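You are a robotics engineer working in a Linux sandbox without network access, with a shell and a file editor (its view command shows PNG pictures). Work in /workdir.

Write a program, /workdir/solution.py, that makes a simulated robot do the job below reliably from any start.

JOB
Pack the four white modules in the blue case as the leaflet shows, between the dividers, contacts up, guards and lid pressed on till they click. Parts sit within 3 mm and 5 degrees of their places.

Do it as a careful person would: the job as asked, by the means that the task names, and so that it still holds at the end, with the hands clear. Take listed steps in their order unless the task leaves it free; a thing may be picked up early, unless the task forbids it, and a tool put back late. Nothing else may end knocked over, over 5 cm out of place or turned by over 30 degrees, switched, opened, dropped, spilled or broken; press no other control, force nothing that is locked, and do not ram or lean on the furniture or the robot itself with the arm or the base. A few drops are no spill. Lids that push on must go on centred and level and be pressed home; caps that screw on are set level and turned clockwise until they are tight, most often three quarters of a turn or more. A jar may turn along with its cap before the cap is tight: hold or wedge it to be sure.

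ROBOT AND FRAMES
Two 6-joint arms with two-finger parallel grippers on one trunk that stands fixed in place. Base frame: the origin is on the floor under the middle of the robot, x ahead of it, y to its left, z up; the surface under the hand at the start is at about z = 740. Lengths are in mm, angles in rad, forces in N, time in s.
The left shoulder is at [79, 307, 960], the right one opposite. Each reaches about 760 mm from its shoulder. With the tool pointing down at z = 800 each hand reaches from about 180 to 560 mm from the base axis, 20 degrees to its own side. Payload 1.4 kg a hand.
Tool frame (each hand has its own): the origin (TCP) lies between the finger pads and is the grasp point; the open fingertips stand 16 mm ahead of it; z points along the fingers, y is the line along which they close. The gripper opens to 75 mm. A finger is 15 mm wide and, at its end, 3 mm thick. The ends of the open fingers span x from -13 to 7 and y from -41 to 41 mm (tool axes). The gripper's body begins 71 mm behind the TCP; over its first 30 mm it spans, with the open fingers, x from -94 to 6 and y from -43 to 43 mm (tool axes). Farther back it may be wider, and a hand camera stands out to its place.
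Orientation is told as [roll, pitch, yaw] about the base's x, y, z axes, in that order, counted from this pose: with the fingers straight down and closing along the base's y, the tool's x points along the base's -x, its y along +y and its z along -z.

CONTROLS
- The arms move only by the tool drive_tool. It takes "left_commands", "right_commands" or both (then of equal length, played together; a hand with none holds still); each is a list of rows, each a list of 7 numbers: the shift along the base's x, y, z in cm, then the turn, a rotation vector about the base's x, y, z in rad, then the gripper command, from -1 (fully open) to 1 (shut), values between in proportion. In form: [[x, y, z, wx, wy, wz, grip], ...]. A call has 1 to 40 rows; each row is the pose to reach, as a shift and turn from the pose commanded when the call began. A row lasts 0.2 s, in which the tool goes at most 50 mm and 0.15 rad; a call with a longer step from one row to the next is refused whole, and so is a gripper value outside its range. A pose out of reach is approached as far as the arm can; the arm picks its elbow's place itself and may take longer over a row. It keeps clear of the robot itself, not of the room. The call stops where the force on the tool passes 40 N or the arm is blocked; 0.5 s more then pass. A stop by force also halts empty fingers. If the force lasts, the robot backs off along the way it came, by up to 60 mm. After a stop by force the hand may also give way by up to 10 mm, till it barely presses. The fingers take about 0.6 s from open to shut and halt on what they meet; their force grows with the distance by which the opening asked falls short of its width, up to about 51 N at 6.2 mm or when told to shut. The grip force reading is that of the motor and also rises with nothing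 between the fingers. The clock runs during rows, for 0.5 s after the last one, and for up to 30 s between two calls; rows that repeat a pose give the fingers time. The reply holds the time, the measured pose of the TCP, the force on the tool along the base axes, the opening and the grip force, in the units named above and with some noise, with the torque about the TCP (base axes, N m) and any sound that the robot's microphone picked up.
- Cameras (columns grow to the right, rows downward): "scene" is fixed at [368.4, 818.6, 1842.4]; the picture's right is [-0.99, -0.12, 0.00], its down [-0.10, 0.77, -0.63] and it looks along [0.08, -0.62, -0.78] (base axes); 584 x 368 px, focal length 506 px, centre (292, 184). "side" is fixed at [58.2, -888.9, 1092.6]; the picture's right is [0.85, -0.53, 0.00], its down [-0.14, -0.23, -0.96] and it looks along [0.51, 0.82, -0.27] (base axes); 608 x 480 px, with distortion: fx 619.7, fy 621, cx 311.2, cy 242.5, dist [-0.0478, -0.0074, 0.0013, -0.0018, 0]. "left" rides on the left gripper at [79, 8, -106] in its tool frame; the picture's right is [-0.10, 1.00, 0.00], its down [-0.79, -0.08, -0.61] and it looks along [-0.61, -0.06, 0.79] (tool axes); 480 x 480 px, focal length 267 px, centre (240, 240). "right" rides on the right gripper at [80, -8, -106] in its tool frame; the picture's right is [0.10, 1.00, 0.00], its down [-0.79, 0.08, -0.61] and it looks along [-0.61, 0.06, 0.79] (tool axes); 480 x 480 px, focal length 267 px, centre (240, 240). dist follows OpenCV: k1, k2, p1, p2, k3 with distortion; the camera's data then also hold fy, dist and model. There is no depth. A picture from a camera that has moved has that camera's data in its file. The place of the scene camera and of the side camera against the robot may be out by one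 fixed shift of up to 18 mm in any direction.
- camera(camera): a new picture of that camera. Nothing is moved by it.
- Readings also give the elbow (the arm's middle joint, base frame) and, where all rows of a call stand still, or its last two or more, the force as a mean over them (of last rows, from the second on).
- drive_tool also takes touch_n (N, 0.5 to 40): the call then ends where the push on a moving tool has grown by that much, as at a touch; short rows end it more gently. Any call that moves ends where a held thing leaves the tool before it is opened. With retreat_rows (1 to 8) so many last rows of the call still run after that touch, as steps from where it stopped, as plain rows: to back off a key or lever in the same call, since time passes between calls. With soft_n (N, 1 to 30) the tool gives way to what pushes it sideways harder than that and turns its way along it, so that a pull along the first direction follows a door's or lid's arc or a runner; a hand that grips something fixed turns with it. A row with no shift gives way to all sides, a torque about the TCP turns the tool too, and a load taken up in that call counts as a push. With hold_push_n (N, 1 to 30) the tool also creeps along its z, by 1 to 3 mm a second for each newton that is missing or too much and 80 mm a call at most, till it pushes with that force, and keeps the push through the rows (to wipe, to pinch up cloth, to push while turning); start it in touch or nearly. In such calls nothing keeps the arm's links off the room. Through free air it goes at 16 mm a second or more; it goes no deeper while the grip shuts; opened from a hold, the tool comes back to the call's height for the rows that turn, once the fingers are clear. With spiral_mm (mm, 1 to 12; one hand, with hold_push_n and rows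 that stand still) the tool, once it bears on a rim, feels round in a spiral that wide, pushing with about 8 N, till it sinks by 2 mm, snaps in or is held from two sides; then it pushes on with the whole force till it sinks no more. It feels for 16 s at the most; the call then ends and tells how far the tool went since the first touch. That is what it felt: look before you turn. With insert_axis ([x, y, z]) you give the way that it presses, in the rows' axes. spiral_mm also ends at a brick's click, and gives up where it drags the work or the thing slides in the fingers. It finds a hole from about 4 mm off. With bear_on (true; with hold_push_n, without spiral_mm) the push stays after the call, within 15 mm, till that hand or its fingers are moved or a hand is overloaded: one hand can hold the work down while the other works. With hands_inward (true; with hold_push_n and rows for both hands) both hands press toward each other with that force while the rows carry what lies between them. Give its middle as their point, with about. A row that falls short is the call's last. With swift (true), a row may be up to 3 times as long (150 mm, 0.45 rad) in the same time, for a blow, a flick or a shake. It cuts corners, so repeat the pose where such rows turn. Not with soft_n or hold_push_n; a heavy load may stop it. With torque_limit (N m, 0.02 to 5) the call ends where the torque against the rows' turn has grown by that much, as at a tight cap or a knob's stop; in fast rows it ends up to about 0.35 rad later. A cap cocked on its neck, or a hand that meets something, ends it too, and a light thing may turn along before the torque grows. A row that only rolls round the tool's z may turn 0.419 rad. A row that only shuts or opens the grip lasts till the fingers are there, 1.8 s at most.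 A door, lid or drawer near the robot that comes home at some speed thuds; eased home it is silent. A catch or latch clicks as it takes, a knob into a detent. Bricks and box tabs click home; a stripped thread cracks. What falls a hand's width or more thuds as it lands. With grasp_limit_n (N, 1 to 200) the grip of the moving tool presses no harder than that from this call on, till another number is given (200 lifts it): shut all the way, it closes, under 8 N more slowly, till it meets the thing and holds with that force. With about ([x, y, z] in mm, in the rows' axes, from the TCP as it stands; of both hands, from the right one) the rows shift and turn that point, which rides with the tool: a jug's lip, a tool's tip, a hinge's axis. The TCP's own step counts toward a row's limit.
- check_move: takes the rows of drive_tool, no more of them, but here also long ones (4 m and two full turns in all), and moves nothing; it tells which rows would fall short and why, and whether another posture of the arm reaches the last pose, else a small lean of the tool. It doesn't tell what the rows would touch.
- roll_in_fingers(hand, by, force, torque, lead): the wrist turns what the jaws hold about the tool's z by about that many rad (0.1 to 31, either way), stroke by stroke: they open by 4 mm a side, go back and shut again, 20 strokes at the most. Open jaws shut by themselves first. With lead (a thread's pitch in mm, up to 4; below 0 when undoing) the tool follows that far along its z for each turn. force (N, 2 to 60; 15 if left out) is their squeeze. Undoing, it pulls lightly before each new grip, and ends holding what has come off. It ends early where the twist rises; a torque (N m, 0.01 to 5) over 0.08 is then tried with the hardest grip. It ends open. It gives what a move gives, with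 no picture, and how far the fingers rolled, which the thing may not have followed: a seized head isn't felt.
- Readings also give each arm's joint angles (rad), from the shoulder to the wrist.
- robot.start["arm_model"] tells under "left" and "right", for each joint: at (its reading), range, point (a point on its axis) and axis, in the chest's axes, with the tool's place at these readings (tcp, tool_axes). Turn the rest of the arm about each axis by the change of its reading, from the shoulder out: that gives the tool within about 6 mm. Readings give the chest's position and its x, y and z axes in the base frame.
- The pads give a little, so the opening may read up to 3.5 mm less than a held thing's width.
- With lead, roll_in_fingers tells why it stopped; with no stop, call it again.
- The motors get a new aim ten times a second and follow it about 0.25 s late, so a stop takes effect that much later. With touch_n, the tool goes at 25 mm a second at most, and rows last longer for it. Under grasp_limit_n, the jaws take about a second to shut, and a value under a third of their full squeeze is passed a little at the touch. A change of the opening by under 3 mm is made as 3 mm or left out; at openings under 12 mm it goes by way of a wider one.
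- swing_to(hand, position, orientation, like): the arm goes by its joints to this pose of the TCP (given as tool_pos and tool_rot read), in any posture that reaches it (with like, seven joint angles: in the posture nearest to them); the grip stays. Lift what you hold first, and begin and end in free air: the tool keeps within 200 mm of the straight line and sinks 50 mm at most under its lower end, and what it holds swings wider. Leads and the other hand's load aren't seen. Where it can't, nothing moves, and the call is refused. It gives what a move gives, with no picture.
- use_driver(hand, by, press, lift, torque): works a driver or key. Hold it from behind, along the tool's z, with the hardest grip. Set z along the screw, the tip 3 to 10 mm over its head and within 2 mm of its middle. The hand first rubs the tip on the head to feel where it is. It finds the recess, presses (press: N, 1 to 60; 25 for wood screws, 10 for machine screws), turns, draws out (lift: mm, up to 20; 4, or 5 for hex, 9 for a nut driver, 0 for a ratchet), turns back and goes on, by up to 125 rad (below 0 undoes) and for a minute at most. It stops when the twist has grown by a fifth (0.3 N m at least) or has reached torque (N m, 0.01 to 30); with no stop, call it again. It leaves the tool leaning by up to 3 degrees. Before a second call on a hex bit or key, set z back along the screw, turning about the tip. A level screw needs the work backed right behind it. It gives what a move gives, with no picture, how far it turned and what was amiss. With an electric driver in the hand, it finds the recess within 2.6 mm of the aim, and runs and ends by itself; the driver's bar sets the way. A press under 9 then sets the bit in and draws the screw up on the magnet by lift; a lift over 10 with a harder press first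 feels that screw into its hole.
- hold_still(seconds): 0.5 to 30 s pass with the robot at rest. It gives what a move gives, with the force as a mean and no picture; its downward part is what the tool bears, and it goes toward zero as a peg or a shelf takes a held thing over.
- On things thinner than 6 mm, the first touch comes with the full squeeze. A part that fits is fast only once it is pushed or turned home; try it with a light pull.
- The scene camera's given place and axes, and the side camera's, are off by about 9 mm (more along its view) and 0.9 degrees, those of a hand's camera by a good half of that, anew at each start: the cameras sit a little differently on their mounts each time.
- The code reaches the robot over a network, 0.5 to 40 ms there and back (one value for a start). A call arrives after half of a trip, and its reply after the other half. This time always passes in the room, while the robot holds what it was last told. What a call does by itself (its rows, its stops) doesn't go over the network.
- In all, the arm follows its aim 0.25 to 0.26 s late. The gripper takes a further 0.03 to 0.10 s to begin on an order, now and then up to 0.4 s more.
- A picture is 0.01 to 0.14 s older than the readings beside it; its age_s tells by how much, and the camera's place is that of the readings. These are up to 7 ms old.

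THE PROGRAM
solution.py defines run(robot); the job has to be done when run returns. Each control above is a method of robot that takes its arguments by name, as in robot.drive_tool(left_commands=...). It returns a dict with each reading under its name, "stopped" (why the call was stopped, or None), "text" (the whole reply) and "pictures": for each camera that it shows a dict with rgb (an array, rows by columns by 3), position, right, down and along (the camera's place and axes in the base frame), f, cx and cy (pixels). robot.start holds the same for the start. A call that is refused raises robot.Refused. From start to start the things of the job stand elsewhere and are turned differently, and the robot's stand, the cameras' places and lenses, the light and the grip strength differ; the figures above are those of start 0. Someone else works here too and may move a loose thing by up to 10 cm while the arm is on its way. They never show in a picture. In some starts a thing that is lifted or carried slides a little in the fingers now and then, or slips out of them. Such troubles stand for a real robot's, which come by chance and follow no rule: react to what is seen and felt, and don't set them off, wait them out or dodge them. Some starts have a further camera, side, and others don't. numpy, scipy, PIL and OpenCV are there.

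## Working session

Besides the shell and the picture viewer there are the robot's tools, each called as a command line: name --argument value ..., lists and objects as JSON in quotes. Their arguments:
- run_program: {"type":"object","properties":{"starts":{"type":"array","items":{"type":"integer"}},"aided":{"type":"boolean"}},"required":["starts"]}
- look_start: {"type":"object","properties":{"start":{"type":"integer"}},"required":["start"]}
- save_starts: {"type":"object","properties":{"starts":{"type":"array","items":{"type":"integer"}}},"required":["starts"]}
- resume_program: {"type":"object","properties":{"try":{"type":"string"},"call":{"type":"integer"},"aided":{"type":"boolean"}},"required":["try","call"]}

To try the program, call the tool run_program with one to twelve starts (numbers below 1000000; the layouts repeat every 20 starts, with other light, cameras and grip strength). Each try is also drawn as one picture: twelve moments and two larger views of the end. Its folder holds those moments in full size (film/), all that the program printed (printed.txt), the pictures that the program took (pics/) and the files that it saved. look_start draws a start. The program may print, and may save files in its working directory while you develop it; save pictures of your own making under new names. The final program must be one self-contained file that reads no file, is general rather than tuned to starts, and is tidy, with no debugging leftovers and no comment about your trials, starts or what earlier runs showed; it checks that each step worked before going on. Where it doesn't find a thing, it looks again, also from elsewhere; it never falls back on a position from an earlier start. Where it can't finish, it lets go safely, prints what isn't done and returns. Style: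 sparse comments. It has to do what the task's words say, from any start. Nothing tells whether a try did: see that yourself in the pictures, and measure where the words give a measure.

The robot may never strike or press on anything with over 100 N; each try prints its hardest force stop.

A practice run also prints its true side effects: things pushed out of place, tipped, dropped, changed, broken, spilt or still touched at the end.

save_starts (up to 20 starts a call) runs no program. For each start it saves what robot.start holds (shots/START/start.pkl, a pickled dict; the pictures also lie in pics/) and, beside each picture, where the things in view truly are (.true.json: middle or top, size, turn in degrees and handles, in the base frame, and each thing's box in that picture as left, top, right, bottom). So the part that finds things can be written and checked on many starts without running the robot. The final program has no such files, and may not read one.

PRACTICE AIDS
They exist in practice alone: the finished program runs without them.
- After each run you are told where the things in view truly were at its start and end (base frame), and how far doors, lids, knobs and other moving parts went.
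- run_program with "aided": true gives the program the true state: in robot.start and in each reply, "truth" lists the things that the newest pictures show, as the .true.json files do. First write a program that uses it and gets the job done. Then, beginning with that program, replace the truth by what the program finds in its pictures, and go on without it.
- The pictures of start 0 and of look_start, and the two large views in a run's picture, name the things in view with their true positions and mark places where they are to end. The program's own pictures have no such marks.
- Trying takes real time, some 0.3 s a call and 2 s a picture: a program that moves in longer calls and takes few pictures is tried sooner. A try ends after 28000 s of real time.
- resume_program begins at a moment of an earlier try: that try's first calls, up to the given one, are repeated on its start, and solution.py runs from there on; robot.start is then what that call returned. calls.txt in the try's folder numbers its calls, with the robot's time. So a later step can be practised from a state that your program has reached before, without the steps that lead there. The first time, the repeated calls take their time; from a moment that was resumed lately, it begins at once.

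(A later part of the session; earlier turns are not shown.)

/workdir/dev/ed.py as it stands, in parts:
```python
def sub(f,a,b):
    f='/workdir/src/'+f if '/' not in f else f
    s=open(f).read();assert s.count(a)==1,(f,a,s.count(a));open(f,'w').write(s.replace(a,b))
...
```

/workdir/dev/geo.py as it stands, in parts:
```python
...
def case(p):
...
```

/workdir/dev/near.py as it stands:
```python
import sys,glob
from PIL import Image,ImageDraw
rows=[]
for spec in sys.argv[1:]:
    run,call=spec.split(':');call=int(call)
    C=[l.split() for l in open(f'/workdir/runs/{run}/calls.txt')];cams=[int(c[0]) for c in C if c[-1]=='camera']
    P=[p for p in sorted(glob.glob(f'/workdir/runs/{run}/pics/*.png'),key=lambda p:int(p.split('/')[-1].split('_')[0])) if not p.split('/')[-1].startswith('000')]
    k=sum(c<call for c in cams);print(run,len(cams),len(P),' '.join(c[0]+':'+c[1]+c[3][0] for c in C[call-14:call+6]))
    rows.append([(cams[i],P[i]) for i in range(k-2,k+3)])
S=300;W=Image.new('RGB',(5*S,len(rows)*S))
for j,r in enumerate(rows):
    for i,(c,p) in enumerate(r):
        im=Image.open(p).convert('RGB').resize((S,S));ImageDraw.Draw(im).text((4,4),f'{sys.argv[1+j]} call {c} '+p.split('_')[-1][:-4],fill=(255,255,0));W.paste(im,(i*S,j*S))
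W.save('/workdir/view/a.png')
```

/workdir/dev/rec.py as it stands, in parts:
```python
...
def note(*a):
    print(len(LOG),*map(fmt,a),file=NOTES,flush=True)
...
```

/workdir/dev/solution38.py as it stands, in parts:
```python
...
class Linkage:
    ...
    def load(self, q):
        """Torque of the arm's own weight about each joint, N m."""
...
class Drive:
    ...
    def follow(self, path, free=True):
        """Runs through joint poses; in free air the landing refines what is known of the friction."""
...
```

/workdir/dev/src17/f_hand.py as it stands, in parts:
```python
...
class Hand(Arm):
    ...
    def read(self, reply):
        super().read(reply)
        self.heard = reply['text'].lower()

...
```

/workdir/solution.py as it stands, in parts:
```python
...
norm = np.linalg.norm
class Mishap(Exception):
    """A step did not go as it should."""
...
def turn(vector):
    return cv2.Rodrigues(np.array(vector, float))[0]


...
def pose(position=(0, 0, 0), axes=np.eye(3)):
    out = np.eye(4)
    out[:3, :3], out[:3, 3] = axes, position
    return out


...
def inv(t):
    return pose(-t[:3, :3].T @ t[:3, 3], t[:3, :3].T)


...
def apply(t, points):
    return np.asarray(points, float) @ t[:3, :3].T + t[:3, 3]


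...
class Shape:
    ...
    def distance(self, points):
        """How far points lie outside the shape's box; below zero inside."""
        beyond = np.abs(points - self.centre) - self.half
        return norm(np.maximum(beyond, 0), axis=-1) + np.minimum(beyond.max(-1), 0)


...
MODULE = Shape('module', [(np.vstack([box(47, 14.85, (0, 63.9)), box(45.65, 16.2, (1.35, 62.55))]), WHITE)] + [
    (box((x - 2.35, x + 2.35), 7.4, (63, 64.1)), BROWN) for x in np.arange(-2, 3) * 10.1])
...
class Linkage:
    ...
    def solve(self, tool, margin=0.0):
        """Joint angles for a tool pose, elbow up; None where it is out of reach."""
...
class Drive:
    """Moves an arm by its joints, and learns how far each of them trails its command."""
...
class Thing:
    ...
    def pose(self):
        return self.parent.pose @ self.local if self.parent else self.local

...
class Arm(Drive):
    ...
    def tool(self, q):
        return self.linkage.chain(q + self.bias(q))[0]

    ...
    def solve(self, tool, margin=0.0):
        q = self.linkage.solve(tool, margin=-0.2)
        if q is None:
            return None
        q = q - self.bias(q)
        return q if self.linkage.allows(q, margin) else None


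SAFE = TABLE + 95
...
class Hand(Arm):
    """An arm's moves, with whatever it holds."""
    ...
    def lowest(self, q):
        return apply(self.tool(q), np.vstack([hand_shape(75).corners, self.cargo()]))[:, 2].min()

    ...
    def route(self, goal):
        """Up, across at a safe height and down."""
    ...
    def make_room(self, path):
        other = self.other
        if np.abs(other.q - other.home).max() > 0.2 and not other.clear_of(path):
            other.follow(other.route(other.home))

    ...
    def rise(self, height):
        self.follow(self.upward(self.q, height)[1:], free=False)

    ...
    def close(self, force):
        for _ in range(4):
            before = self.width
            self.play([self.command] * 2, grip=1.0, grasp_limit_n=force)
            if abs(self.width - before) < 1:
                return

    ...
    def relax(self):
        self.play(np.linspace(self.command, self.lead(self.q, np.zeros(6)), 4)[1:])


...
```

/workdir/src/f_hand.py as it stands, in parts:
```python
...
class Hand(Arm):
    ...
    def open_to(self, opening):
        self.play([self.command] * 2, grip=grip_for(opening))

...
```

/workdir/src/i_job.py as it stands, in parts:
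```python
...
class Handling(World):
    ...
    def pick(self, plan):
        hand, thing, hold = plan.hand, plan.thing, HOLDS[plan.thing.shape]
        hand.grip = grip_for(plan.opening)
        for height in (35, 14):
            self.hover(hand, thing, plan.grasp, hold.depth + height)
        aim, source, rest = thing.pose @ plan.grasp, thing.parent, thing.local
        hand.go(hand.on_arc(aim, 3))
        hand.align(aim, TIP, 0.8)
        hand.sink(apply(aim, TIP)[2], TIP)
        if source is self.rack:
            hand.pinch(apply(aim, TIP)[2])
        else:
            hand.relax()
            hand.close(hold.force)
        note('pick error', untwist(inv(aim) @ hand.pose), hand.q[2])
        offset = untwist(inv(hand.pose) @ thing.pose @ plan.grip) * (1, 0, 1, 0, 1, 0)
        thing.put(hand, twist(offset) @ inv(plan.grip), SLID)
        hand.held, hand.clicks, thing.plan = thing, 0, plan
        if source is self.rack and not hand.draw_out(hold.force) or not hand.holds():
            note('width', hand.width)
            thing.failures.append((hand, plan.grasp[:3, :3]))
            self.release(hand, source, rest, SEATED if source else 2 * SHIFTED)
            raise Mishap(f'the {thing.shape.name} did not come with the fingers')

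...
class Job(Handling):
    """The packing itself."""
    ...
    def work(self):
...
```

View /workdir/runs/042_start233/film.png

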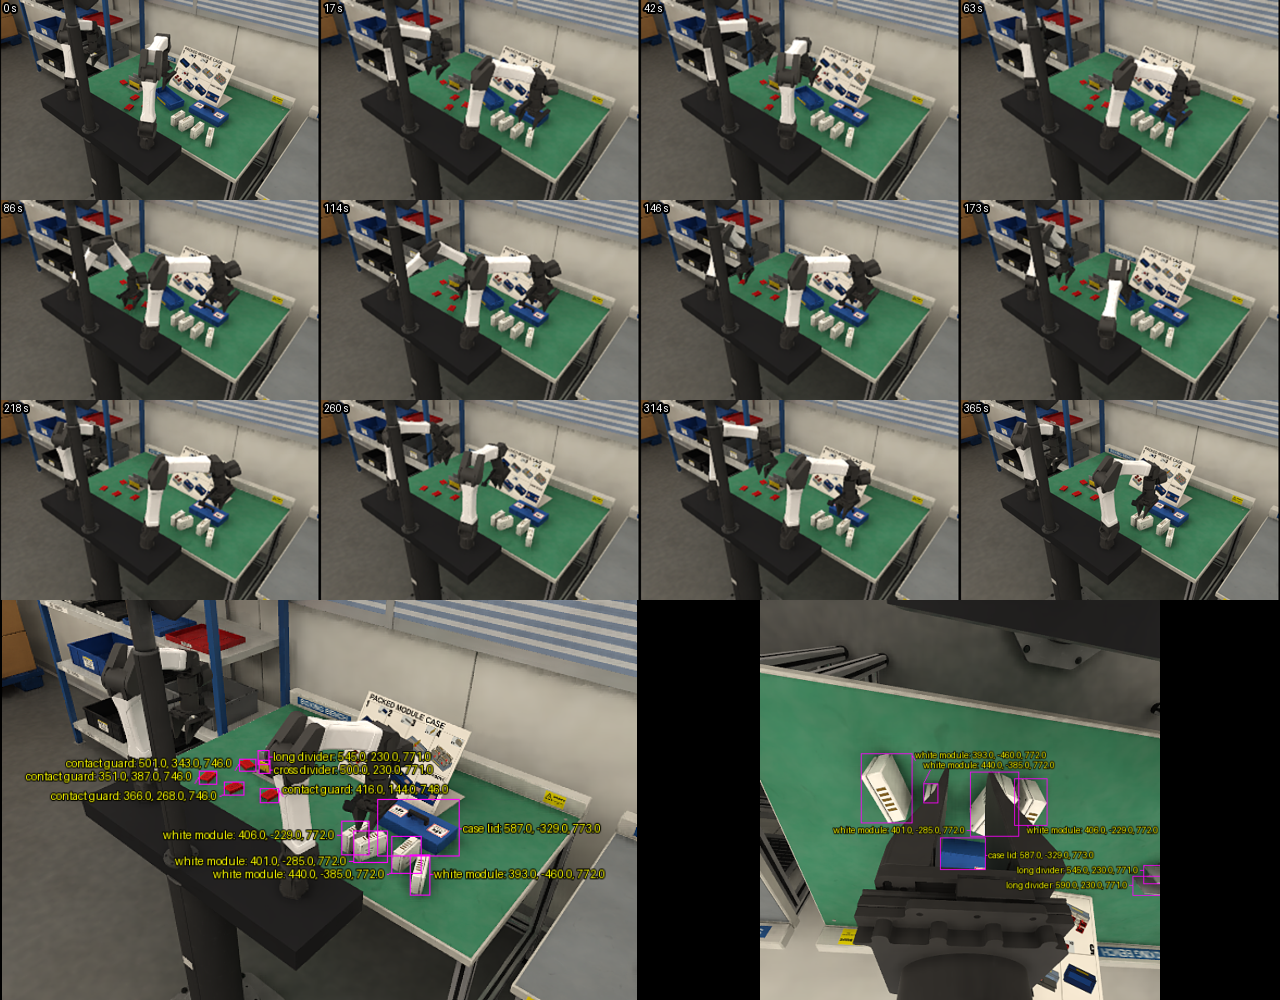

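```bash
cd /workdir && cat src/d_arm.py src/f_hand.py
```

```text
JOINTS = [0, 1, 3, 4, 5, 6]
MASSES = np.array([1.5, 1.0, 0.5, 0.4, 0.8])
USUAL_LOAD = np.array([0, 10, 5, 0, 0, 0])
LAG = np.array([5, 24, 11, 16, 16, 14]) * 1e-3
STRETCHED = 0.85  # With a straighter elbow the joints stray from what a tool pose asks of them.
BACKLASH = np.array([2.0, 0.5, 0.5, 1.0, 2.0, 1.2]) * 1e-3


class Linkage:
    """Geometry of one arm, set out with all joints at zero."""

    def __init__(self, start, side):
        model, hand = start['arm_model'][side], 1 if side == 'left' else -1
        self.limits = np.array(model['range'])[JOINTS] + (0.07, -0.07)
        self.limits[2, 0] = 0.5
        self.base = np.round(np.add(start['chest position'], model['point'][0]))
        outline = np.cumsum([0, 41 + 20j, 264, 245 - 60j, 74, 0])
        self.points = self.base + np.c_[outline.imag, np.zeros(6), outline.real]
        self.axes = np.array([(0, 0, -hand), (0, 1, 0), (0, 1, 0), (0, 1, 0), (-hand, 0, 0), (0, 1, 0)], float)
        self.wrist = np.array([-44, 0, -166.3])
        self.tip = pose(self.points[5], turn((hand * np.pi / 2, 0, 0))) @ pose(-self.wrist)
        self.shoulder, self.links = self.base[2] + outline[1], np.diff(outline[1:5])

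    def chain(self, q):
        """Tool pose, and each joint's point and axis."""
        t, points, axes = np.eye(4), [], []
        for point, axis, angle in zip(self.points, self.axes, q):
            points.append(apply(t, point))
            axes.append(t[:3, :3] @ axis)
            r = turn(axis * angle)
            t = t @ pose(point - r @ point, r)
        return t @ self.tip, np.array(points), np.array(axes)

    def allows(self, q, margin=0.0):
        return (q > self.limits[:, 0] + margin).all() and (q < self.limits[:, 1] - margin).all()

    def solve(self, tool, margin=0.0):
        """Joint angles for a tool pose, elbow up; None where it is out of reach."""
        wrist = apply(tool, self.wrist) - (self.base[0], self.base[1], 0)
        heading = np.arctan2(wrist[1], wrist[0])
        axes = turn((0, 0, -heading)) @ tool[:3, :3]
        pitch = np.arctan2(axes[0, 2], axes[2, 2]) % (2 * np.pi)
        upper, fore, last = self.links
        span = wrist[2] + 1j * np.hypot(*wrist[:2]) - self.shoulder - last * np.exp(1j * pitch)
        cos = (abs(span) ** 2 - abs(upper) ** 2 - abs(fore) ** 2) / (2 * abs(upper) * abs(fore))
        if abs(cos) > 1:
            return None
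        elbow = np.arccos(cos) - np.angle(fore / upper)
        shoulder = np.angle(span / (upper + fore * np.exp(1j * elbow)))
        swing = np.arccos(np.clip(axes[1, 2] * self.tip[1, 2], -1, 1))
        rest = (turn((0, pitch, 0)) @ turn(self.axes[4] * swing)).T @ axes @ self.tip[:3, :3].T
        roll = np.arctan2(rest[0, 2], rest[0, 0]) * self.axes[5, 1]
        q = np.array([heading * self.axes[0, 2], shoulder, elbow, pitch - shoulder - elbow, swing, roll])
        return q if self.allows(q, margin) else None

    def slopes(self, q, point):
        """Motion of a point that rides with the tool, and the tool's turn, for each joint."""
        _, points, axes = self.chain(q)
        return np.vstack([np.cross(axes, point - points).T, axes.T])

    def load(self, q):
        """Torque of the arm's own weight about each joint, N m."""
        tool, points, axes = self.chain(q)
        centres = np.vstack([(points[1:3] + points[2:4]) / 2, points[3:5], apply(tool, (-30, 0, -100))])
        borne = np.triu(np.ones((6, 5)), -1) * MASSES
        levers = borne @ centres - borne.sum(1)[:, None] * points
        return 9.81e-3 * (levers[:, 0] * axes[:, 1] - levers[:, 1] * axes[:, 0])


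class Drive:
    """Moves an arm by its joints, and learns how far each of them trails its command."""

    def __init__(self, robot, side):
        self.robot, self.side, self.linkage = robot, side, Linkage(robot.start, side)
        self.grip, self.slack, self.adrift, self.clicks = -1.0, np.zeros(6), True, 0
        self.other, self.berth = None, 10
        self.q = np.array(robot.start[side + '_joint angles'])[JOINTS]
        self.read(robot.start)
        self.command = self.q.copy()
        self.trail = np.c_[np.zeros(6), LAG, np.zeros(6), np.zeros(6)]
        self.doubt = np.array([np.diag(np.array([0.004, 0.3 * lag, 0.001, 0.001]) ** 2) for lag in LAG])
        self.kick = np.zeros((6, 2))

    def read(self, reply):
        """Takes the joint angles that agree best with their own readings and with that of the tool."""
        side = self.side
        q = np.array(reply[side + '_joint angles'])[JOINTS]
        tool, scale = self.linkage.chain(q)[0], np.repeat([0.12, 1e-3], 3)
        axes = Rotation.from_euler('xyz', reply[side + '_tool_rot']).as_matrix() @ DOWN
        error = np.r_[reply[side + '_tool_pos'] - tool[:3, 3], turn_vector(axes @ tool[:3, :3].T)] / scale
        slopes = self.linkage.slopes(q, tool[:3, 3]) / scale[:, None]
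        q = q + np.linalg.solve(slopes.T @ slopes + np.eye(6) / 3e-4 ** 2, slopes.T @ error)
        self.slack = np.clip(self.slack - (q - self.q), -BACKLASH, BACKLASH)
        self.q, self.width, self.squeeze = q, reply[side + '_gripper_width'], reply[side + '_finger_force']

    def call(self, control, **details):
        try:
            reply = getattr(self.robot, control)(**details)
        except self.robot.Refused as refusal:
            self.adrift = True
            raise Mishap(f'a move of the {self.side} arm was refused') from refusal
        self.read(reply)
        self.other.read(reply)
        self.clicks += len(re.findall('snap|click', ' '.join(re.findall('heard.*', reply['text']))))
        if 'meet the other arm' in reply['text']:
            self.berth = self.other.berth = min(self.berth + 20, 50)
        if reply['stopped'] or 'out of reach' in reply['text']:
            self.command, self.adrift = self.q.copy(), True
            self.other.adrift |= bool(reply['stopped'])
            raise Mishap(f'the {self.side} arm did not get to its aim')

    def features(self, q, ways):
        load = self.linkage.load(q) - USUAL_LOAD
        return np.c_[np.ones(6), ways, load, ways * load * (0, 1, 1, 0, 0, 0)]

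    def lead(self, q, ways):
        """Command that leaves the joints at q when they arrive moving these ways (0: at rest)."""
        return q + (self.features(q, ways) * self.trail).sum(1)

    def anchor(self):
        """Commands the present pose outright, so that the steps which follow start from a known command."""
        self.command, self.adrift = self.q.copy(), False
        tool = self.linkage.chain(self.command)[0]
        angles = Rotation.from_matrix(tool[:3, :3] @ DOWN).as_euler('xyz')
        self.call('swing_to', hand=self.side, position=tool[:3, 3].tolist(), orientation=angles.tolist(),
                  like=np.insert(self.command, 2, 0).tolist())

    def play(self, commands, grip=None, **options):
        self.grip = self.grip if grip is None else grip
        rows, pending = [(self.command, self.linkage.chain(self.command)[0])], list(commands)
        while pending:
            (before, last), tool = rows[-1], self.linkage.chain(pending[0])[0]
            step = untwist(inv(last) @ tool)
            excess = max(norm(step[:3]) / 46, norm(step[3:]) / 0.14, np.abs(pending[0] - before).max() / 0.14)
            if excess > 1:
                pending.insert(0, before + (pending[0] - before) / np.ceil(excess))
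            else:
                rows.append((pending.pop(0), tool))
        origin = rows.pop(0)[1]
        for first in range(0, len(rows), 40):
            part = [[*((t[:3, 3] - origin[:3, 3]) / 10).tolist(), *turn_vector(t[:3, :3] @ origin[:3, :3].T).tolist(),
                     float(self.grip)] for _, t in rows[first:first + 40]]
            self.command, origin = rows[first + len(part) - 1]
            self.call('drive_tool', **{self.side + '_commands': part}, **options)

    def follow(self, path, free=True):
        """Runs through joint poses; in free air the landing refines what is known of the friction."""
        path = np.array([self.q, *path])
        steps = np.diff(path, axis=0)
        ways, run, commands = np.zeros(6), np.zeros(6), []
        for k, step in enumerate(steps):
            ahead = path[min(k + 3, len(steps))] - path[k]
            now = np.where(np.abs(ahead) > 0.002, np.sign(np.where(np.abs(step) > 0.002, step, ahead)), ways)
            if (now != ways).any():
                commands.append(self.lead(path[k], now))
            run = np.where(now == ways, run, 0) + np.abs(step)
            ways = now
            commands.append(self.lead(path[k + 1], ways))
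        self.play(commands + commands[-1:])
        if free and not self.adrift and self.q[2] > STRETCHED:
            features = self.features(self.q, ways)
            surprise = self.command - self.lead(self.q, ways)
            self.doubt[:, 0, 0] += (0.001 * np.minimum(np.abs(steps).sum(), 1)) ** 2
            for j in np.flatnonzero((run > 0.015) & ((self.q - path[0]) * ways > 0.005) & (np.abs(surprise) < 0.04)):
                gain = self.doubt[j] @ features[j] / (features[j] @ self.doubt[j] @ features[j] + 0.002 ** 2)
                self.trail[j] += gain * surprise[j]
                self.doubt[j] -= np.outer(gain, features[j] @ self.doubt[j])

    def nudge(self, change, rest):
        """Small steps of single joints: a short pulse beyond their friction. The others keep their rest."""
        ways, before = np.sign(change), self.q
        rest = np.where(ways, self.lead(before, np.zeros(6)), rest)
        rows, sides = np.arange(6), (ways > 0).astype(int)
        friction = self.lead(before, ways) - self.lead(before, np.zeros(6))
        self.play([rest, rest + 1.25 * friction + ways * self.kick[rows, sides] + 1.4 * change, rest + change])
        short = np.abs(change) - (self.q - before) * ways
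        self.kick[rows, sides] += np.where(ways, np.clip(1.2 * short, -0.25 * LAG, 0.3 * LAG), 0)
        self.kick = np.clip(self.kick, -0.7 * LAG[:, None], 2.5 * LAG[:, None])
SAFE = TABLE + 95
LINK = 50
SHOULDER = np.eye(6)[1]
STIFFNESS = np.array([80, 80, 80, 10, 10, 10]) * 1e3
HAND_BALLS = np.array([(-44, 0, -88, 75), (-48, 0, -150, 55), (97, 0, -125, 36), (-15, 0, -35, 55), (0, 0, 0, 42)])


def tool_pose(position, yaw=0.0, lean=0.0):
    return pose(position, turn((0, 0, yaw)) @ turn((0, -lean, 0)) @ DOWN)


def grip_for(opening):
    return float(np.clip(1 - opening / 37.5, -1, 1))


def gap(balls, others):
    """Least room between two sets of balls; the arms' links have to keep further apart than the rest."""
    room = norm(balls[:, None, :3] - others[:, :3], axis=2) - balls[:, None, 3] - others[:, 3]
    return (room - 75 * np.outer(balls[:, 3] == LINK, others[:, 3] == LINK)).min()


class Hand(Arm):
    """An arm's moves, with whatever it holds."""

    def __init__(self, robot, side, filter_):
        super().__init__(robot, side, filter_)
        self.held, self.safe = None, SAFE
        self.home = self.linkage.solve(tool_pose((250, 1.2 * self.linkage.base[1], 960)))

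    def holds(self):
        width = self.held.plan.width
        return max(width - 4, 0.4 * width) < self.width < width + 11

    def cargo(self):
        return apply(self.held.local, self.held.shape.box) if self.held else np.zeros((1, 3))

    def lowest(self, q):
        return apply(self.tool(q), np.vstack([hand_shape(75).corners, self.cargo()]))[:, 2].min()

    def balls(self, q):
        tool, joints, _ = self.linkage.chain(q + self.bias(q))
        links = np.vstack([np.linspace(joints[k], joints[k + 1], 5) for k in (1, 2, 3)])
        centres = np.vstack([links, apply(tool, HAND_BALLS[:, :3]), apply(tool, self.cargo())])
        return np.c_[centres, np.r_[np.full(len(links), LINK), HAND_BALLS[:, 3], np.full(len(self.cargo()), 10)]]

    def lever(self, q):
        """Drop of the tool for each radian of the shoulder."""
        return -self.linkage.slopes(q, self.linkage.chain(q)[0][:3, 3])[2, 1]

    def upward(self, q, height):
        """Joint poses straight up from q; where the reach ends, the shoulder alone lifts on."""
        tool, path, count = self.tool(q), [q], max(1, int(np.ceil(height / 10)))
        for k in range(1, count + 1):
            step = self.solve(above(tool, height * k / count), -0.03)
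            path.append(path[-1] - SHOULDER * height / count / self.lever(path[-1]) if step is None else step)
        return path

    def on_arc(self, tool, height):
        """The pose from which the shoulder alone lowers the tool by that height to this one."""
        q = self.reach(tool)
        return self.tool(q - SHOULDER * height / self.lever(q))

    def reach(self, tool):
        q = self.solve(tool)
        if q is None:
            raise Mishap(f'the {self.side} arm cannot reach its aim')
        return q

    def raised(self, q):
        for _ in range(2):
            q = q - SHOULDER * max(0, self.safe - self.lowest(q)) / self.lever(q)
        return q

    def route(self, goal):
        """Up, across at a safe height and down."""
        safe = self.safe
        up, down = (self.upward(q, safe - self.lowest(q)) if self.lowest(q) < safe - 3 else [q] for q in (self.q, goal))
        span = down[-1] - up[-1]
        count = int(np.ceil(np.abs(span * (1, 1, 1, 0.7, 0.7, 0.7)).max() / (0.05 if self.held else 0.07))) + 1
        shares = (1 - np.cos(np.pi * np.arange(1, count + 1) / count)) / 2
        return up[1:] + [self.raised(up[-1] + share * span) for share in shares] + down[-2::-1]

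    def travel(self, goal):
        path = self.route(goal)
        self.make_room(path)
        self.follow(path)

    def clear_of(self, path):
        """Whether the other arm can take this path past this one."""
        balls = self.balls(self.q)
        return all(gap(self.other.balls(q), balls) >= self.berth for q in path)

    def make_room(self, path):
        other = self.other
        if np.abs(other.q - other.home).max() > 0.2 and not other.clear_of(path):
            other.follow(other.route(other.home))

    def go(self, tool, height=0, free=True):
        """To a tool pose or so far over it: in a line if that is near, else over everything."""
        goal = self.upward(self.reach(tool), height)[-1]
        tool = self.tool(goal)
        shift = tool[:3, 3] - self.pose[:3, 3]
        if norm(shift[:2]) > 30 or norm(turn_vector(tool[:3, :3] @ self.pose[:3, :3].T)) > 0.25:
            return self.travel(goal)
        path = np.linspace(self.q, goal, int(norm(shift) / 8) + 3)[1:]
        places = np.linspace(self.pose[:3, 3], tool[:3, 3], len(path) + 1)[1:]
        line = [self.solve(pose(place, self.tool(q)[:3, :3])) for place, q in zip(places, path)]
        self.follow([q for q in line[:-1] if q is not None] + [goal], free=free)

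    def rise(self, height):
        self.follow(self.upward(self.q, height)[1:], free=False)

    def open_to(self, opening):
        self.play([self.command] * 2, grip=grip_for(opening))

    def close(self, force):
        for _ in range(4):
            before = self.width
            self.play([self.command] * 2, grip=1.0, grasp_limit_n=force)
            if abs(self.width - before) < 1:
                return

    def align(self, aim, point, tolerance, clear=-9.0):
        """Nudges the wrist till the shoulder's arc leads a point of the tool down to where the aim has it."""
        joints, rest = [1, 3, 4, 5], self.lead(self.q, np.zeros(6))
        for _ in range(7):
            here, lever = apply(self.pose, point), self.lever(self.q)
            slopes = self.linkage.slopes(self.q + self.bias(self.q), here)[[0, 1, 2, 5]][:, joints]
            error = np.r_[apply(aim, point) - here, turn_vector(aim[:3, :3] @ self.pose[:3, :3].T)[2]]
            change = np.zeros(6)
            change[joints] = np.linalg.solve(slopes, error)
            if change[1] * lever < clear:
                change = SHOULDER * (change[1] - (clear + 2) / lever)
            else:
                change *= np.abs(change) * (0, 0, 0, 280, 200, 100) > tolerance
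            if not change.any():
                return
            self.nudge(np.clip(change, -0.03, 0.03), rest)
            rest = self.command

    def sink(self, height, point, force=3.0):
        """Lowers a point of the tool by the shoulder alone; False if it meets more than that force."""
        command = np.where(SHOULDER, self.lead(self.q, SHOULDER) - 0.008, self.lead(self.q, np.zeros(6)))
        for _ in range(8):
            short, lever = apply(self.pose, point)[2] - height, self.lever(self.q)
            room = force * lever / STIFFNESS[1] + self.lead(self.q, SHOULDER)[1] - command[1]
            if short < 0.6 or room < 0.002:
                break
            steps = np.linspace(command, command + SHOULDER * min(max(short / lever, 0.003), room), 3)
            command = steps[-1]
            self.play(steps)
        return apply(self.pose, point)[2] - height < 1.5

    def level(self, height, point):
        rest = self.lead(self.q, np.zeros(6))
        for _ in range(5):
            over = apply(self.pose, point)[2] - height
            if abs(over) < 0.8:
                return
            self.nudge(SHOULDER * over / self.lever(self.q), rest)

    def strain(self, q, ways, force, point):
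        """Command for q, with what more it takes for a point of the tool to exert this force."""
        slopes = self.linkage.slopes(q, apply(self.linkage.chain(q)[0], point))
        return self.lead(q, ways) + force @ slopes[:3] / STIFFNESS

    def bear(self, q, ways, force, point):
        command = self.strain(q, ways, force, point)
        self.play([*np.linspace(self.command, command, 4)[1:], command])

    def push(self, force, point):
        self.bear(self.q, np.array([0, 1, 1, 0, 0, 0]), np.array([0, 0, -force]), point)

    def feed(self, tool, height, point, forces, tolerance=0.8):
        """Moves straight up or down to that height over a tool pose, trying the next force wherever it sticks."""
        base, level, forces = self.solve(tool, -0.06), apply(tool, point)[2], list(forces)
        way = np.sign(level + height - apply(self.pose, point)[2])
        while base is not None:
            now = apply(self.pose, point)[2] - level
            if way * (height - now) < tolerance or not forces:
                return way * (height - now) < tolerance
            step = min(way * (height - now), 14)
            here, there = (self.upward(base, now + way * part)[-1] for part in (0, step))
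            self.bear(there, np.sign(there - here) * (np.abs(there - here) > 2e-4 * step), forces[0], point)
            if way * (apply(self.pose, point)[2] - level - now) < 0.5 * step:
                forces.pop(0)
        return False

    def pinch(self, height):
        """Takes a plate lightly with the fingertips at this height, or higher if it stands much askew between them."""
        for opening in (14, 17.5, 15, 18.5, 16, None):
            self.level(height, TIP)
            self.relax()
            self.close(12)
            askew = self.width > 6.2
            if not opening or self.squeeze < 17 and not askew and abs(apply(self.pose, TIP)[2] - height) < 2:
                return
            height += askew
            self.open_to(opening)

    def tug(self, force):
        """Pulls briefly with this force at the fingertips, and tells how far they rose."""
        before, turning = self.pose[2, 3], force @ self.linkage.slopes(self.q, apply(self.pose, TIP))[:3]
        full = self.strain(self.q, np.sign(turning) * (np.abs(turning) > 100), force, TIP)
        half = (full + self.lead(self.q, np.zeros(6))) / 2
        try:
            self.play([half, full, full, half])
        except Mishap:
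            with contextlib.suppress(Mishap):
                self.anchor()
        return self.pose[2, 3] - before

    def draw_out(self, force):
        """Eases a plate up its slot. Tilted fingers cant it: a light grip and a little push aside let it slide."""
        closing, start, push, lift = self.pose[:3, 1], self.pose[2, 3], 0, 3.0
        aside = closing * (1, 1, 0) * np.clip(10 * closing[2], -1, 1)
        for height in (10, 14, 18, 22):
            while self.pose[2, 3] < start + height:
                if lift > 6 or not self.holds():
                    return False
                # The push is kept just short of what frees the plate, or the hand would spring away with it.
                rose = self.tug(push * aside + (0, 0, lift))
                note('tug', push, lift, rose, self.width)
                push = push + 0.25 if rose < 1 else max(0, push - 0.25 * min(rose, 4))
                if push > 3:
                    push, lift = 0, lift + 0.75
            self.relax()
            # The gripper skips a small change of its order, so the squeeze is raised in steps.
            for step in (25, 40, force):
                if self.squeeze < 45:
                    self.close(step)
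            while self.pose[2, 3] < start + 22:
                if self.tug(np.array([0, 0, 4.0])) < 2.5:
                    break
            else:
                return True
            self.relax()
            self.close(12)
            push = 0
        return False

    def relax(self):
        self.play(np.linspace(self.command, self.lead(self.q, np.zeros(6)), 4)[1:])
```

```bash
cd /workdir && cat > dev/x5.py <<'E'
import pickle,sys,numpy as np
np.set_printoptions(precision=2,suppress=True,linewidth=200)
run,a,b=sys.argv[1],int(sys.argv[2]),int(sys.argv[3]);side=sys.argv[4] if len(sys.argv)>4 else 'right'
f=open(f'runs/{run}/log.pkl','rb');pickle.load(f);n=0
while n<b:
    name,k,e=pickle.load(f);n+=1
    if n<a or name=='camera': continue
    rows=k.get('right_commands') or k.get('left_commands')
    print(n,name,'R' if 'right_commands' in k else 'L' if 'left_commands' in k else k.get('hand'),len(rows) if rows else '',np.array(rows[-1]) if rows else '',{x:y for x,y in k.items() if 'comm' not in x and x in('grasp_limit_n',)})
    print('    ',np.array(e[side+'_tool_pos']),'F',np.array(e[side+'_force']),'w',e[side+'_gripper_width'],'sq',e[side+'_finger_force'],e['stopped'],[l for l in e['text'].split('\n') if 'heard' in l])
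E
python3 dev/x5.py 042_start233 87 104; python3 dev/near.py 042_start233:100
```

```text
87 drive_tool R 24 [ 11.89  41.12 -21.8   -0.27   0.45   1.45   0.28] {}
     [472.2 -89.  832.3] F [0.2 0.1 1.5] w 26.5 sq 0.1 None []
89 drive_tool R 6 [-0.29 -0.09 -2.01  0.01  0.01 -0.01  0.28] {}
     [471.3 -89.7 815.2] F [-1.1 -0.4  1.6] w 26.5 sq 0.2 None []
91 drive_tool R 6 [-0.08  0.18 -2.02  0.02  0.   -0.    0.28] {}
     [470.9 -88.5 794.1] F [-1.   0.2  1.6] w 26.5 sq 0.1 None []
92 drive_tool R 3 [ 0.36 -0.04  0.52 -0.   -0.01 -0.    0.28] {}
     [471.4 -88.9 794.3] F [-1.6 -1.3  0.1] w 26.5 sq 0.1 None []
93 drive_tool R 3 [-0.04 -0.03 -0.13 -0.    0.   -0.    0.28] {}
     [472.6 -88.  794. ] F [1.3 0.5 0.9] w 26.5 sq 0.1 None []
94 drive_tool R 3 [ 0.42  0.22  0.74  0.01 -0.02 -0.    0.28] {}
     [472.7 -88.4 794. ] F [-3.7 -2.6  1.3] w 26.5 sq 0.2 None []
95 drive_tool R 2 [0. 0. 0. 0. 0. 0. 1.] {'grasp_limit_n': 40}
     [472.5 -88.8 795.5] F [0.9 0.  0.3] w 2.7 sq 53.9 stopped in row 2 (right hand): the force on the tool passed its limit at 40 N (the readings are from after the stop); the commanded pose is now the measured one []
96 drive_tool L 5 [ 0.01  0.03  2.37 -0.    0.    0.   -0.45] {}
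     [472.3 -88.7 795.5] F [-0.1 -0.1  0.5] w 2.7 sq 32.6 None []
97 swing_to left   {}
     [472.3 -88.7 795.4] F [-0.9  0.5  0.3] w 2.7 sq 33.2 None []
98 drive_tool L 20 [-10.06  -2.96  15.21   0.01   0.03  -0.3   -0.45] {}
     [472.3 -88.8 795.2] F [-0.6 -0.1  0.1] w 2.7 sq 33.1 None []
99 drive_tool R 5 [ 0.55  0.35  3.61  0.02 -0.03 -0.    1.  ] {}
     [465.8 -92.6 805.4] F [-1.2 -1.  -4.4] w 2.7 sq 33.4 None []
100 swing_to right   {}
     [465.  -92.9 804.1] F [-0.2 -0.8 -1.6] w 2.7 sq 33.0 None []
101 drive_tool R 27 [-21.69 -26.99  15.4   -0.02  -0.02  -1.23   1.  ] {}
     [ 246.8 -357.7  955.1] F [ 3.7  0.3 -2.1] w 2.7 sq 32.0 None []
102 drive_tool R 23 [ 22.06  27.38 -13.41   0.01   0.     1.24   0.28] {}
     [472.5 -88.  838.3] F [-0.4 -0.4  1.9] w 26.9 sq 0.1 None ['heard: thud, thud']
104 drive_tool R 10 [ 0.6   0.15  7.87  0.01 -0.01 -0.02  0.28] {}
     [475.7 -88.3 911.7] F [-5.6 -4.4 -0.8] w 26.9 sq 0.1 None []
042_start233 63 63 87:162.1d 88:162.2c 89:164.3d 90:164.3c 91:166.4d 92:167.5d 93:168.7d 94:169.8d 95:171.4d 96:172.9d 97:173.7s 98:178.3d 99:179.8d 100:180.6s 101:186.5d 102:192.3d 103:192.3c 104:195.5d 105:195.5c 106:201.6d
```

View /workdir/view/a.png

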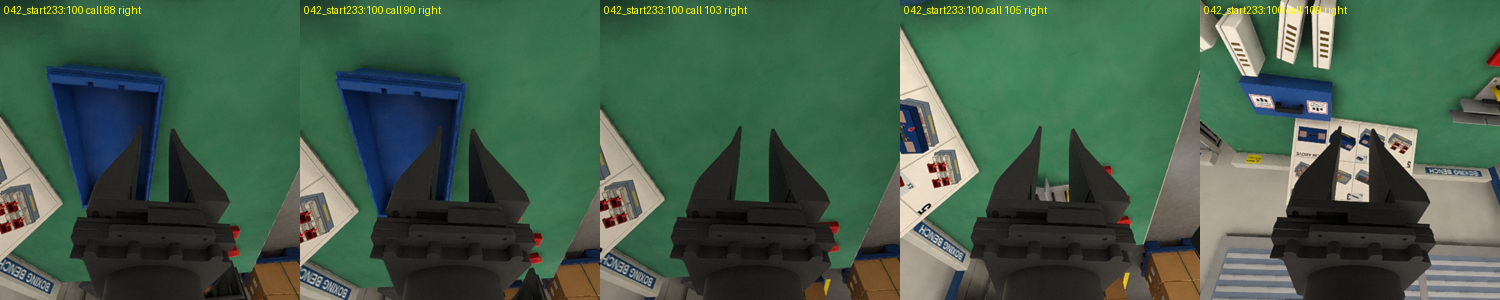

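```bash
cd /workdir && cat > /tmp/e.py <<'E'
exec(open('dev/ed.py').read())
sub('f_hand.py','''    def travel(self, goal):
''','''    def follow(self, path, free=True):
        # A grip or a release that was cut short must not carry anything off.
        if self.grip == 1 and not self.held:
            self.open_to(self.width + 16)
        super().follow(path, free)

    def travel(self, goal):
''')
E
cat dev/ed.py; python3 /tmp/e.py; grep -n "def follow" -A5 src/f_hand.py; sed -n 155,185p runs/042_start237/notes.txt | cut -c1-150; sed -n 1,14p runs/042_start237/notes.txt | cut -c1-150; cat src/e_filter.py
```

```text
def sub(f,a,b):
    f='/workdir/src/'+f if '/' not in f else f
    s=open(f).read();assert s.count(a)==1,(f,a,s.count(a));open(f,'w').write(s.replace(a,b))
def between(f,a,b,new):
    f='/workdir/src/'+f if '/' not in f else f
    s=open(f).read();i=s.index(a);j=s.index(b,i) if b else len(s);open(f,'w').write(s[:i]+new+s[j:])
83:    def follow(self, path, free=True):
84-        # A grip or a release that was cut short must not carry anything off.
85-        if self.grip == 1 and not self.held:
86-            self.open_to(self.width + 16)
87-        super().follow(path, free)
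88-
583 near [ 1.13  0.6  15.52  4.24 -4.8   2.83]
596 aligned [ 1.79  1.17 14.64  5.92 -6.72  2.81] [0.75 0.  ]
601 in True [ 0.55 -0.16  4.52 -6.32  6.71  3.49]
606 down 0.75 [ 0.17 -0.48  0.35 -1.8   1.6   3.47]
607 push 5 [ 0.5  -0.2   0.87 -0.76  0.42  3.47]
608 push 10 [ 0.44 -0.31  0.67 -1.1   0.81  3.36]
609 push 15 [-0.24 -0.91 -0.33 -3.14  3.14  3.36]
610 TEXT heard: snap
610 push 20 [-1.8  -2.39 -3.14 -8.47  9.25  3.19]
610 pushed 1 [-1.8  -2.39 -3.14 -8.47  9.25  3.19]
615 seated 0.99 [ 0.72 -0.23  1.49 -4.43  2.04 -2.17]
615 RAKE [[ 604.15 -418.56    1.41] [ 544.88 -409.25    1.41] [ 485.6  -399.94    1.41]] [-0.47 -0.47 -1.52]
617 MISHAP the right arm cannot reach its aim
617 RAKE [[ 654.91 -405.26    1.41] [ 573.48 -392.02    1.41] [ 492.05 -378.78    1.41]] [-0.55 -0.55 -1.5 ]
626 PACK lid right [ 511.09 -381.06  739.91] [0. 0. 0.]
638 pick error [ 0.51 -0.43  1.74  0.   -0.   -0.  ] 1.29
640 watch [ 0.56 -0.57  2.57  0.35  1.23 -0.37]
643 hover [ 3.41  6.93 46.25 19.61  1.14  5.36]
648 near [  2.43  -1.9   42.02 -20.63 -14.1    2.37]
655 aligned [  1.14  -0.05  37.19 -10.    -5.9    2.33] [0.   1.04]
659 in True [-0.29  1.81 26.85  5.36 10.07  4.62]
665 near [ 1.04  0.34 14.96 -1.03 -5.44 -3.15]
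679 aligned [ 1.15 -0.14 13.63 -3.5  -6.37 -3.18] [ 0. -0.]
683 in True [ 0.96  1.74  4.69 14.73 -1.64 -4.37]
687 TEXT heard: snap
687 down 0.00 [ 2.15  1.89 -0.39  7.94 -8.89 -1.85]
687 pushed 1 [ 2.15  1.89 -0.39  7.94 -8.89 -1.85]
692 seated 0.89 [ 0.41  0.48  1.4   7.77 -1.38 -2.69]
696 real 1224.37 cpu 125.26
30 SLIDE right [[ 500.05 -147.63    1.38] [ 422.52  -86.31    1.48] [ 345.    -25.      1.57]] [guard guard]
30 ASIDE guard left [321.93 -93.75] [302. 350.] [0. 0. 0.]
40 pick error [-0.6   0.01 -0.52 -0.01 -0.   -0.  ] 1.20
51 SLIDE right [[ 499.82 -146.54    1.38] [ 422.41  -85.77    1.48] [ 345.    -25.      1.57]] [guard]
51 ASIDE guard left [346.93  18.03] [422. 390.] [0. 0. 0.]
64 pick error [-0.31 -0.64  0.55 -0.   -0.   -0.  ] 1.50
65 STOPPED stopped in row 40 (left hand): the held thing left the tool; the commanded pose is now the measured one
65 MISHAP the left arm did not get to its aim
66 DROPPED guard [420.93 390.97 788.45]
72 SLIDE right [[ 499.36 -146.49    1.38] [ 422.18  -85.75    1.48] [ 345.    -25.      1.57]] []
82 pick error [ 0.29 -0.26  0.24 -0.    0.   -0.  ] 1.40
88 PACK long divider left [587.51 124.7  748.34] [-0.22 -0.22  3.12]
105 pick error [-0.31  1.31  0.22  0.    0.    0.  ] 0.93
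106 tug 0 3.00 0.74 3.10
STATES = 150
LYING = np.array([40, 40, 0.3, 0.002, 0.002, 0.5])
SHIFTED = np.array([3, 3, 0.1, 0.001, 0.001, 0.03])
SLID = np.array([1.5, 0.5, 1.5, 0.008, 0.03, 0.008])
SEATED = np.array([0.8, 0.5, 1.0, 0.012, 0.012, 0.01])


class Filter:
    """Kalman filter over the errors of the arms, of their cameras and of all that they see."""

    def __init__(self):
        self.doubt, self.members, self.used = np.zeros((STATES, STATES)), [], 0

    def enrol(self, member, count):
        self.members.append(member)
        self.used += count
        return np.arange(self.used - count, self.used)

    def loosen(self, slots, spread, keep=1.0):
        self.doubt[slots] *= keep
        self.doubt[:, slots] *= keep
        self.doubt[slots, slots] += np.square(spread)

    def relate(self, camera, thing):
        """Pose of a thing in the camera's frame, its slopes and the least error of a fit."""
        (eye, eye_slopes), (t, slopes) = camera.locate(), thing.locate()
        seen = inv(eye) @ t
        return seen, adjoint(inv(t)) @ (slopes - eye_slopes), self.floor(seen, thing)

    @staticmethod
    def floor(seen, thing):
        """What a fit gets wrong however many edges it has: mostly its depth and its tilt against the line of sight."""
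        if not isinstance(thing, Thing):
            return np.zeros((6, 6))
        sight = inv(seen)[:3, 3] - thing.shape.centre
        distance, size = norm(sight), thing.shape.radius
        along = np.outer(sight, sight) / distance ** 2
        blur = 0.1 + distance / 1500
        floor = np.zeros((6, 6))
        floor[:3, :3] = blur ** 2 * (np.eye(3) + (2 * distance / size) ** 2 * along)
        floor[3:, 3:] = (blur / size) ** 2 * (np.eye(3) + 8 * (np.eye(3) - along))
        shift = adjoint(pose(thing.shape.centre))
        return shift @ floor @ shift.T

    def weigh(self, camera, thing, fit):
        expected, slopes, floor = self.relate(camera, thing)
        doubt = slopes @ self.doubt @ slopes.T + floor
        evidence = fit.information @ untwist(inv(expected) @ fit.pose) + fit.pull
        return slopes, doubt, evidence, np.linalg.inv(np.eye(6) + fit.information @ doubt)

    def surprise(self, camera, thing, fit):
        _, doubt, evidence, damping = self.weigh(camera, thing, fit)
        return damping @ evidence @ doubt @ damping @ evidence

    def update(self, camera, thing, fit):
        slopes, _, evidence, damping = self.weigh(camera, thing, fit)
        gain = self.doubt @ slopes.T @ damping
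        self.doubt -= gain @ fit.information @ slopes @ self.doubt
        self.doubt = (self.doubt + self.doubt.T) / 2
        change = gain @ evidence
        for member in self.members:
            member.correct(change[member.slots])


class Thing:
    """Something with a pose on the bench, on another thing or in a hand."""

    def __init__(self, filter_, shape):
        self.filter, self.shape, self.slots = filter_, shape, filter_.enrol(self, 6)
        self.parent, self.local, self.known, self.sightings = None, np.eye(4), False, 0
        self.fit, self.plan, self.misses, self.failures = None, None, 0, []

    def put(self, parent, local, spread):
        self.parent, self.local, self.known = parent, local, True
        self.filter.loosen(self.slots, spread, keep=0)

    def loosen(self, spread):
        self.filter.loosen(self.slots, spread)

    def correct(self, change):
        self.local = self.local @ twist(change)

    def locate(self):
        t, slopes = self.parent.locate() if self.parent else (np.eye(4), np.zeros((6, STATES)))
        t = t @ self.local
        slopes[:, self.slots] = adjoint(t)
        return t, slopes

    @property
    def pose(self):
        return self.parent.pose @ self.local if self.parent else self.local

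    @property
    def root(self):
        """The thing on the bench or in a hand that this one moves with."""
        return self.parent.root if isinstance(self.parent, Thing) else self

    @property
    def stray(self):
        """How far it may have moved unseen."""
        return SHIFTED if self.parent is None else SLID if self.root is self else 0.3 * SEATED


class Arm(Drive):
    """A drive whose true pose is learnt from its camera: joint offsets, sag and a share that comes and goes."""

    def __init__(self, robot, side, filter_):
        super().__init__(robot, side)
        self.filter, self.slots, self.errors = filter_, filter_.enrol(self, 18), np.zeros((3, 6))
        filter_.loosen(self.slots, np.r_[np.full(6, 0.04), 0, np.full(4, 0.003), 0, np.full(6, 0.002)])
        self.seen_at = self.q
        picture = robot.start['pictures'][side]
        axes = Rotation.from_matrix(np.array([picture[way] for way in ('right', 'down', 'along')]).T).as_matrix()
        self.camera = Thing(filter_, None)
        self.camera.put(self, inv(self.pose) @ pose(picture['position'], axes), np.repeat([4.5, 0.008], 3))

    def correct(self, change):
        self.errors += change.reshape(3, 6)

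    def bias(self, q):
        return self.errors[0] + self.errors[1] * (self.linkage.load(q) - USUAL_LOAD) + self.errors[2] + self.slack

    def tool(self, q):
        return self.linkage.chain(q + self.bias(q))[0]

    @property
    def pose(self):
        return self.tool(self.q)

    def locate(self):
        t, points, axes = self.linkage.chain(self.q + self.bias(self.q))
        slopes, joints = np.zeros((6, STATES)), np.vstack([np.cross(points, axes).T, axes.T])
        slopes[:, self.slots] = np.hstack([joints, joints * (self.linkage.load(self.q) - USUAL_LOAD), joints])
        return t, slopes

    def age(self):
        """The passing share of the errors fades as the arm moves."""
        keep = np.exp(-np.abs(self.q - self.seen_at).sum() / 0.8)
        self.errors[2] *= keep
        self.filter.loosen(self.slots[12:], np.full(6, 0.002 * np.sqrt(1 - keep ** 2)), keep)
        self.seen_at = self.q

    def solve(self, tool, margin=0.0):
        q = self.linkage.solve(tool, margin=-0.2)
        if q is None:
            return None
        q = q - self.bias(q)
        return q if self.linkage.allows(q, margin) else None
```

```bash
cd /workdir && cat > /tmp/e.py <<'E'
exec(open('dev/ed.py').read())
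sub('i_job.py','''        hand.relax()
        hand.open_to(thing.plan.width + 16)
        hand.rise(''','''        with contextlib.suppress(Mishap):
            hand.relax()
            hand.open_to(thing.plan.width + 16)
        hand.rise(''')
E
python3 /tmp/e.py
cat > dev/inj.py <<'E'
import sys
INJ=dict(on=False,closed=False,mods=0)
_call=Drive.call
def call(s,control,**k):
    if INJ['on'] and control=='drive_tool':
        f=sys._getframe();names=[]
        while f: names.append(f.f_code.co_name);f=f.f_back
        rng=INJ['rng'];key=s.side+'_commands'
        touch=any(n in names for n in('close','open_to','push','drag','release')) or 'sink' in names and 'enter' not in names
        first='close' in names and 'fetch_case' in names and 'set_aside' not in names and not INJ['closed']
        if 'attempt' in names and 'drop' not in names and (first or rng.random()<(1/22 if touch else 1/250)):
            INJ['closed']|=first
            if not first: k[key]=k[key][:rng.integers(1,len(k[key])+1)]
            _call(s,control,**k);note('INJECT',s.side,s.held,*[n for n in names[1:9] if n not in('play','call')])
            s.command,s.adrift=s.q.copy(),True;s.other.adrift=True
            raise Mishap('injected')
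    return _call(s,control,**k)
Drive.call=call
_travel=Hand.travel
def drop(s,goal):
    rng=INJ['rng'];path=s.route(goal);s.make_room(path)
    high=[k for k,q in enumerate(path) if s.lowest(q)>SAFE-5 and INJ['J'].case.shape.distance(apply(inv(INJ['J'].case.pose),s.tool(q)[:3,3]*(1,1,0)+(0,0,760)))>35]
    if not high: return
    s.follow(path[:high[rng.integers(len(high))]+1])
    t=s.pose@pose((0,0,0),turn((rng.choice([-1,1])*.55,0,0)))
    if s.solve(t) is not None: s.follow(np.linspace(s.q,s.solve(t),6)[1:])
    note('LETFALL',s.held.pose[:3,3]);s.open_to(75);s.close(30);s.adrift=True;INJ['mods']=-99
    raise Mishap('injected drop')
def travel(s,goal):
    if INJ['on'] and s.held and s.held.shape is MODULE and not s.held.plan.aside and norm(s.held.pose[:2,3]-INJ['J'].case.pose[:2,3])>130:
        INJ['mods']+=1
        if INJ['mods']>=INJ['nth']: drop(s,goal)
    _travel(s,goal)
Hand.travel=travel
def _run(robot):
    INJ['on']='truth' in robot.start;INJ['rng']=np.random.default_rng(int(abs(robot.start['left_tool_pos'][0])*10));INJ['nth']=INJ['rng'].integers(1,5)
    INJ['J']=Job(robot);INJ['J'].work()
E
python3 dev/build.py rec.py,inj.py && python3 -c "import ast;ast.parse(open('solution.py').read())" && python3 -c "import solution" && rm -f notes.txt
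```

```text
(no output)
```

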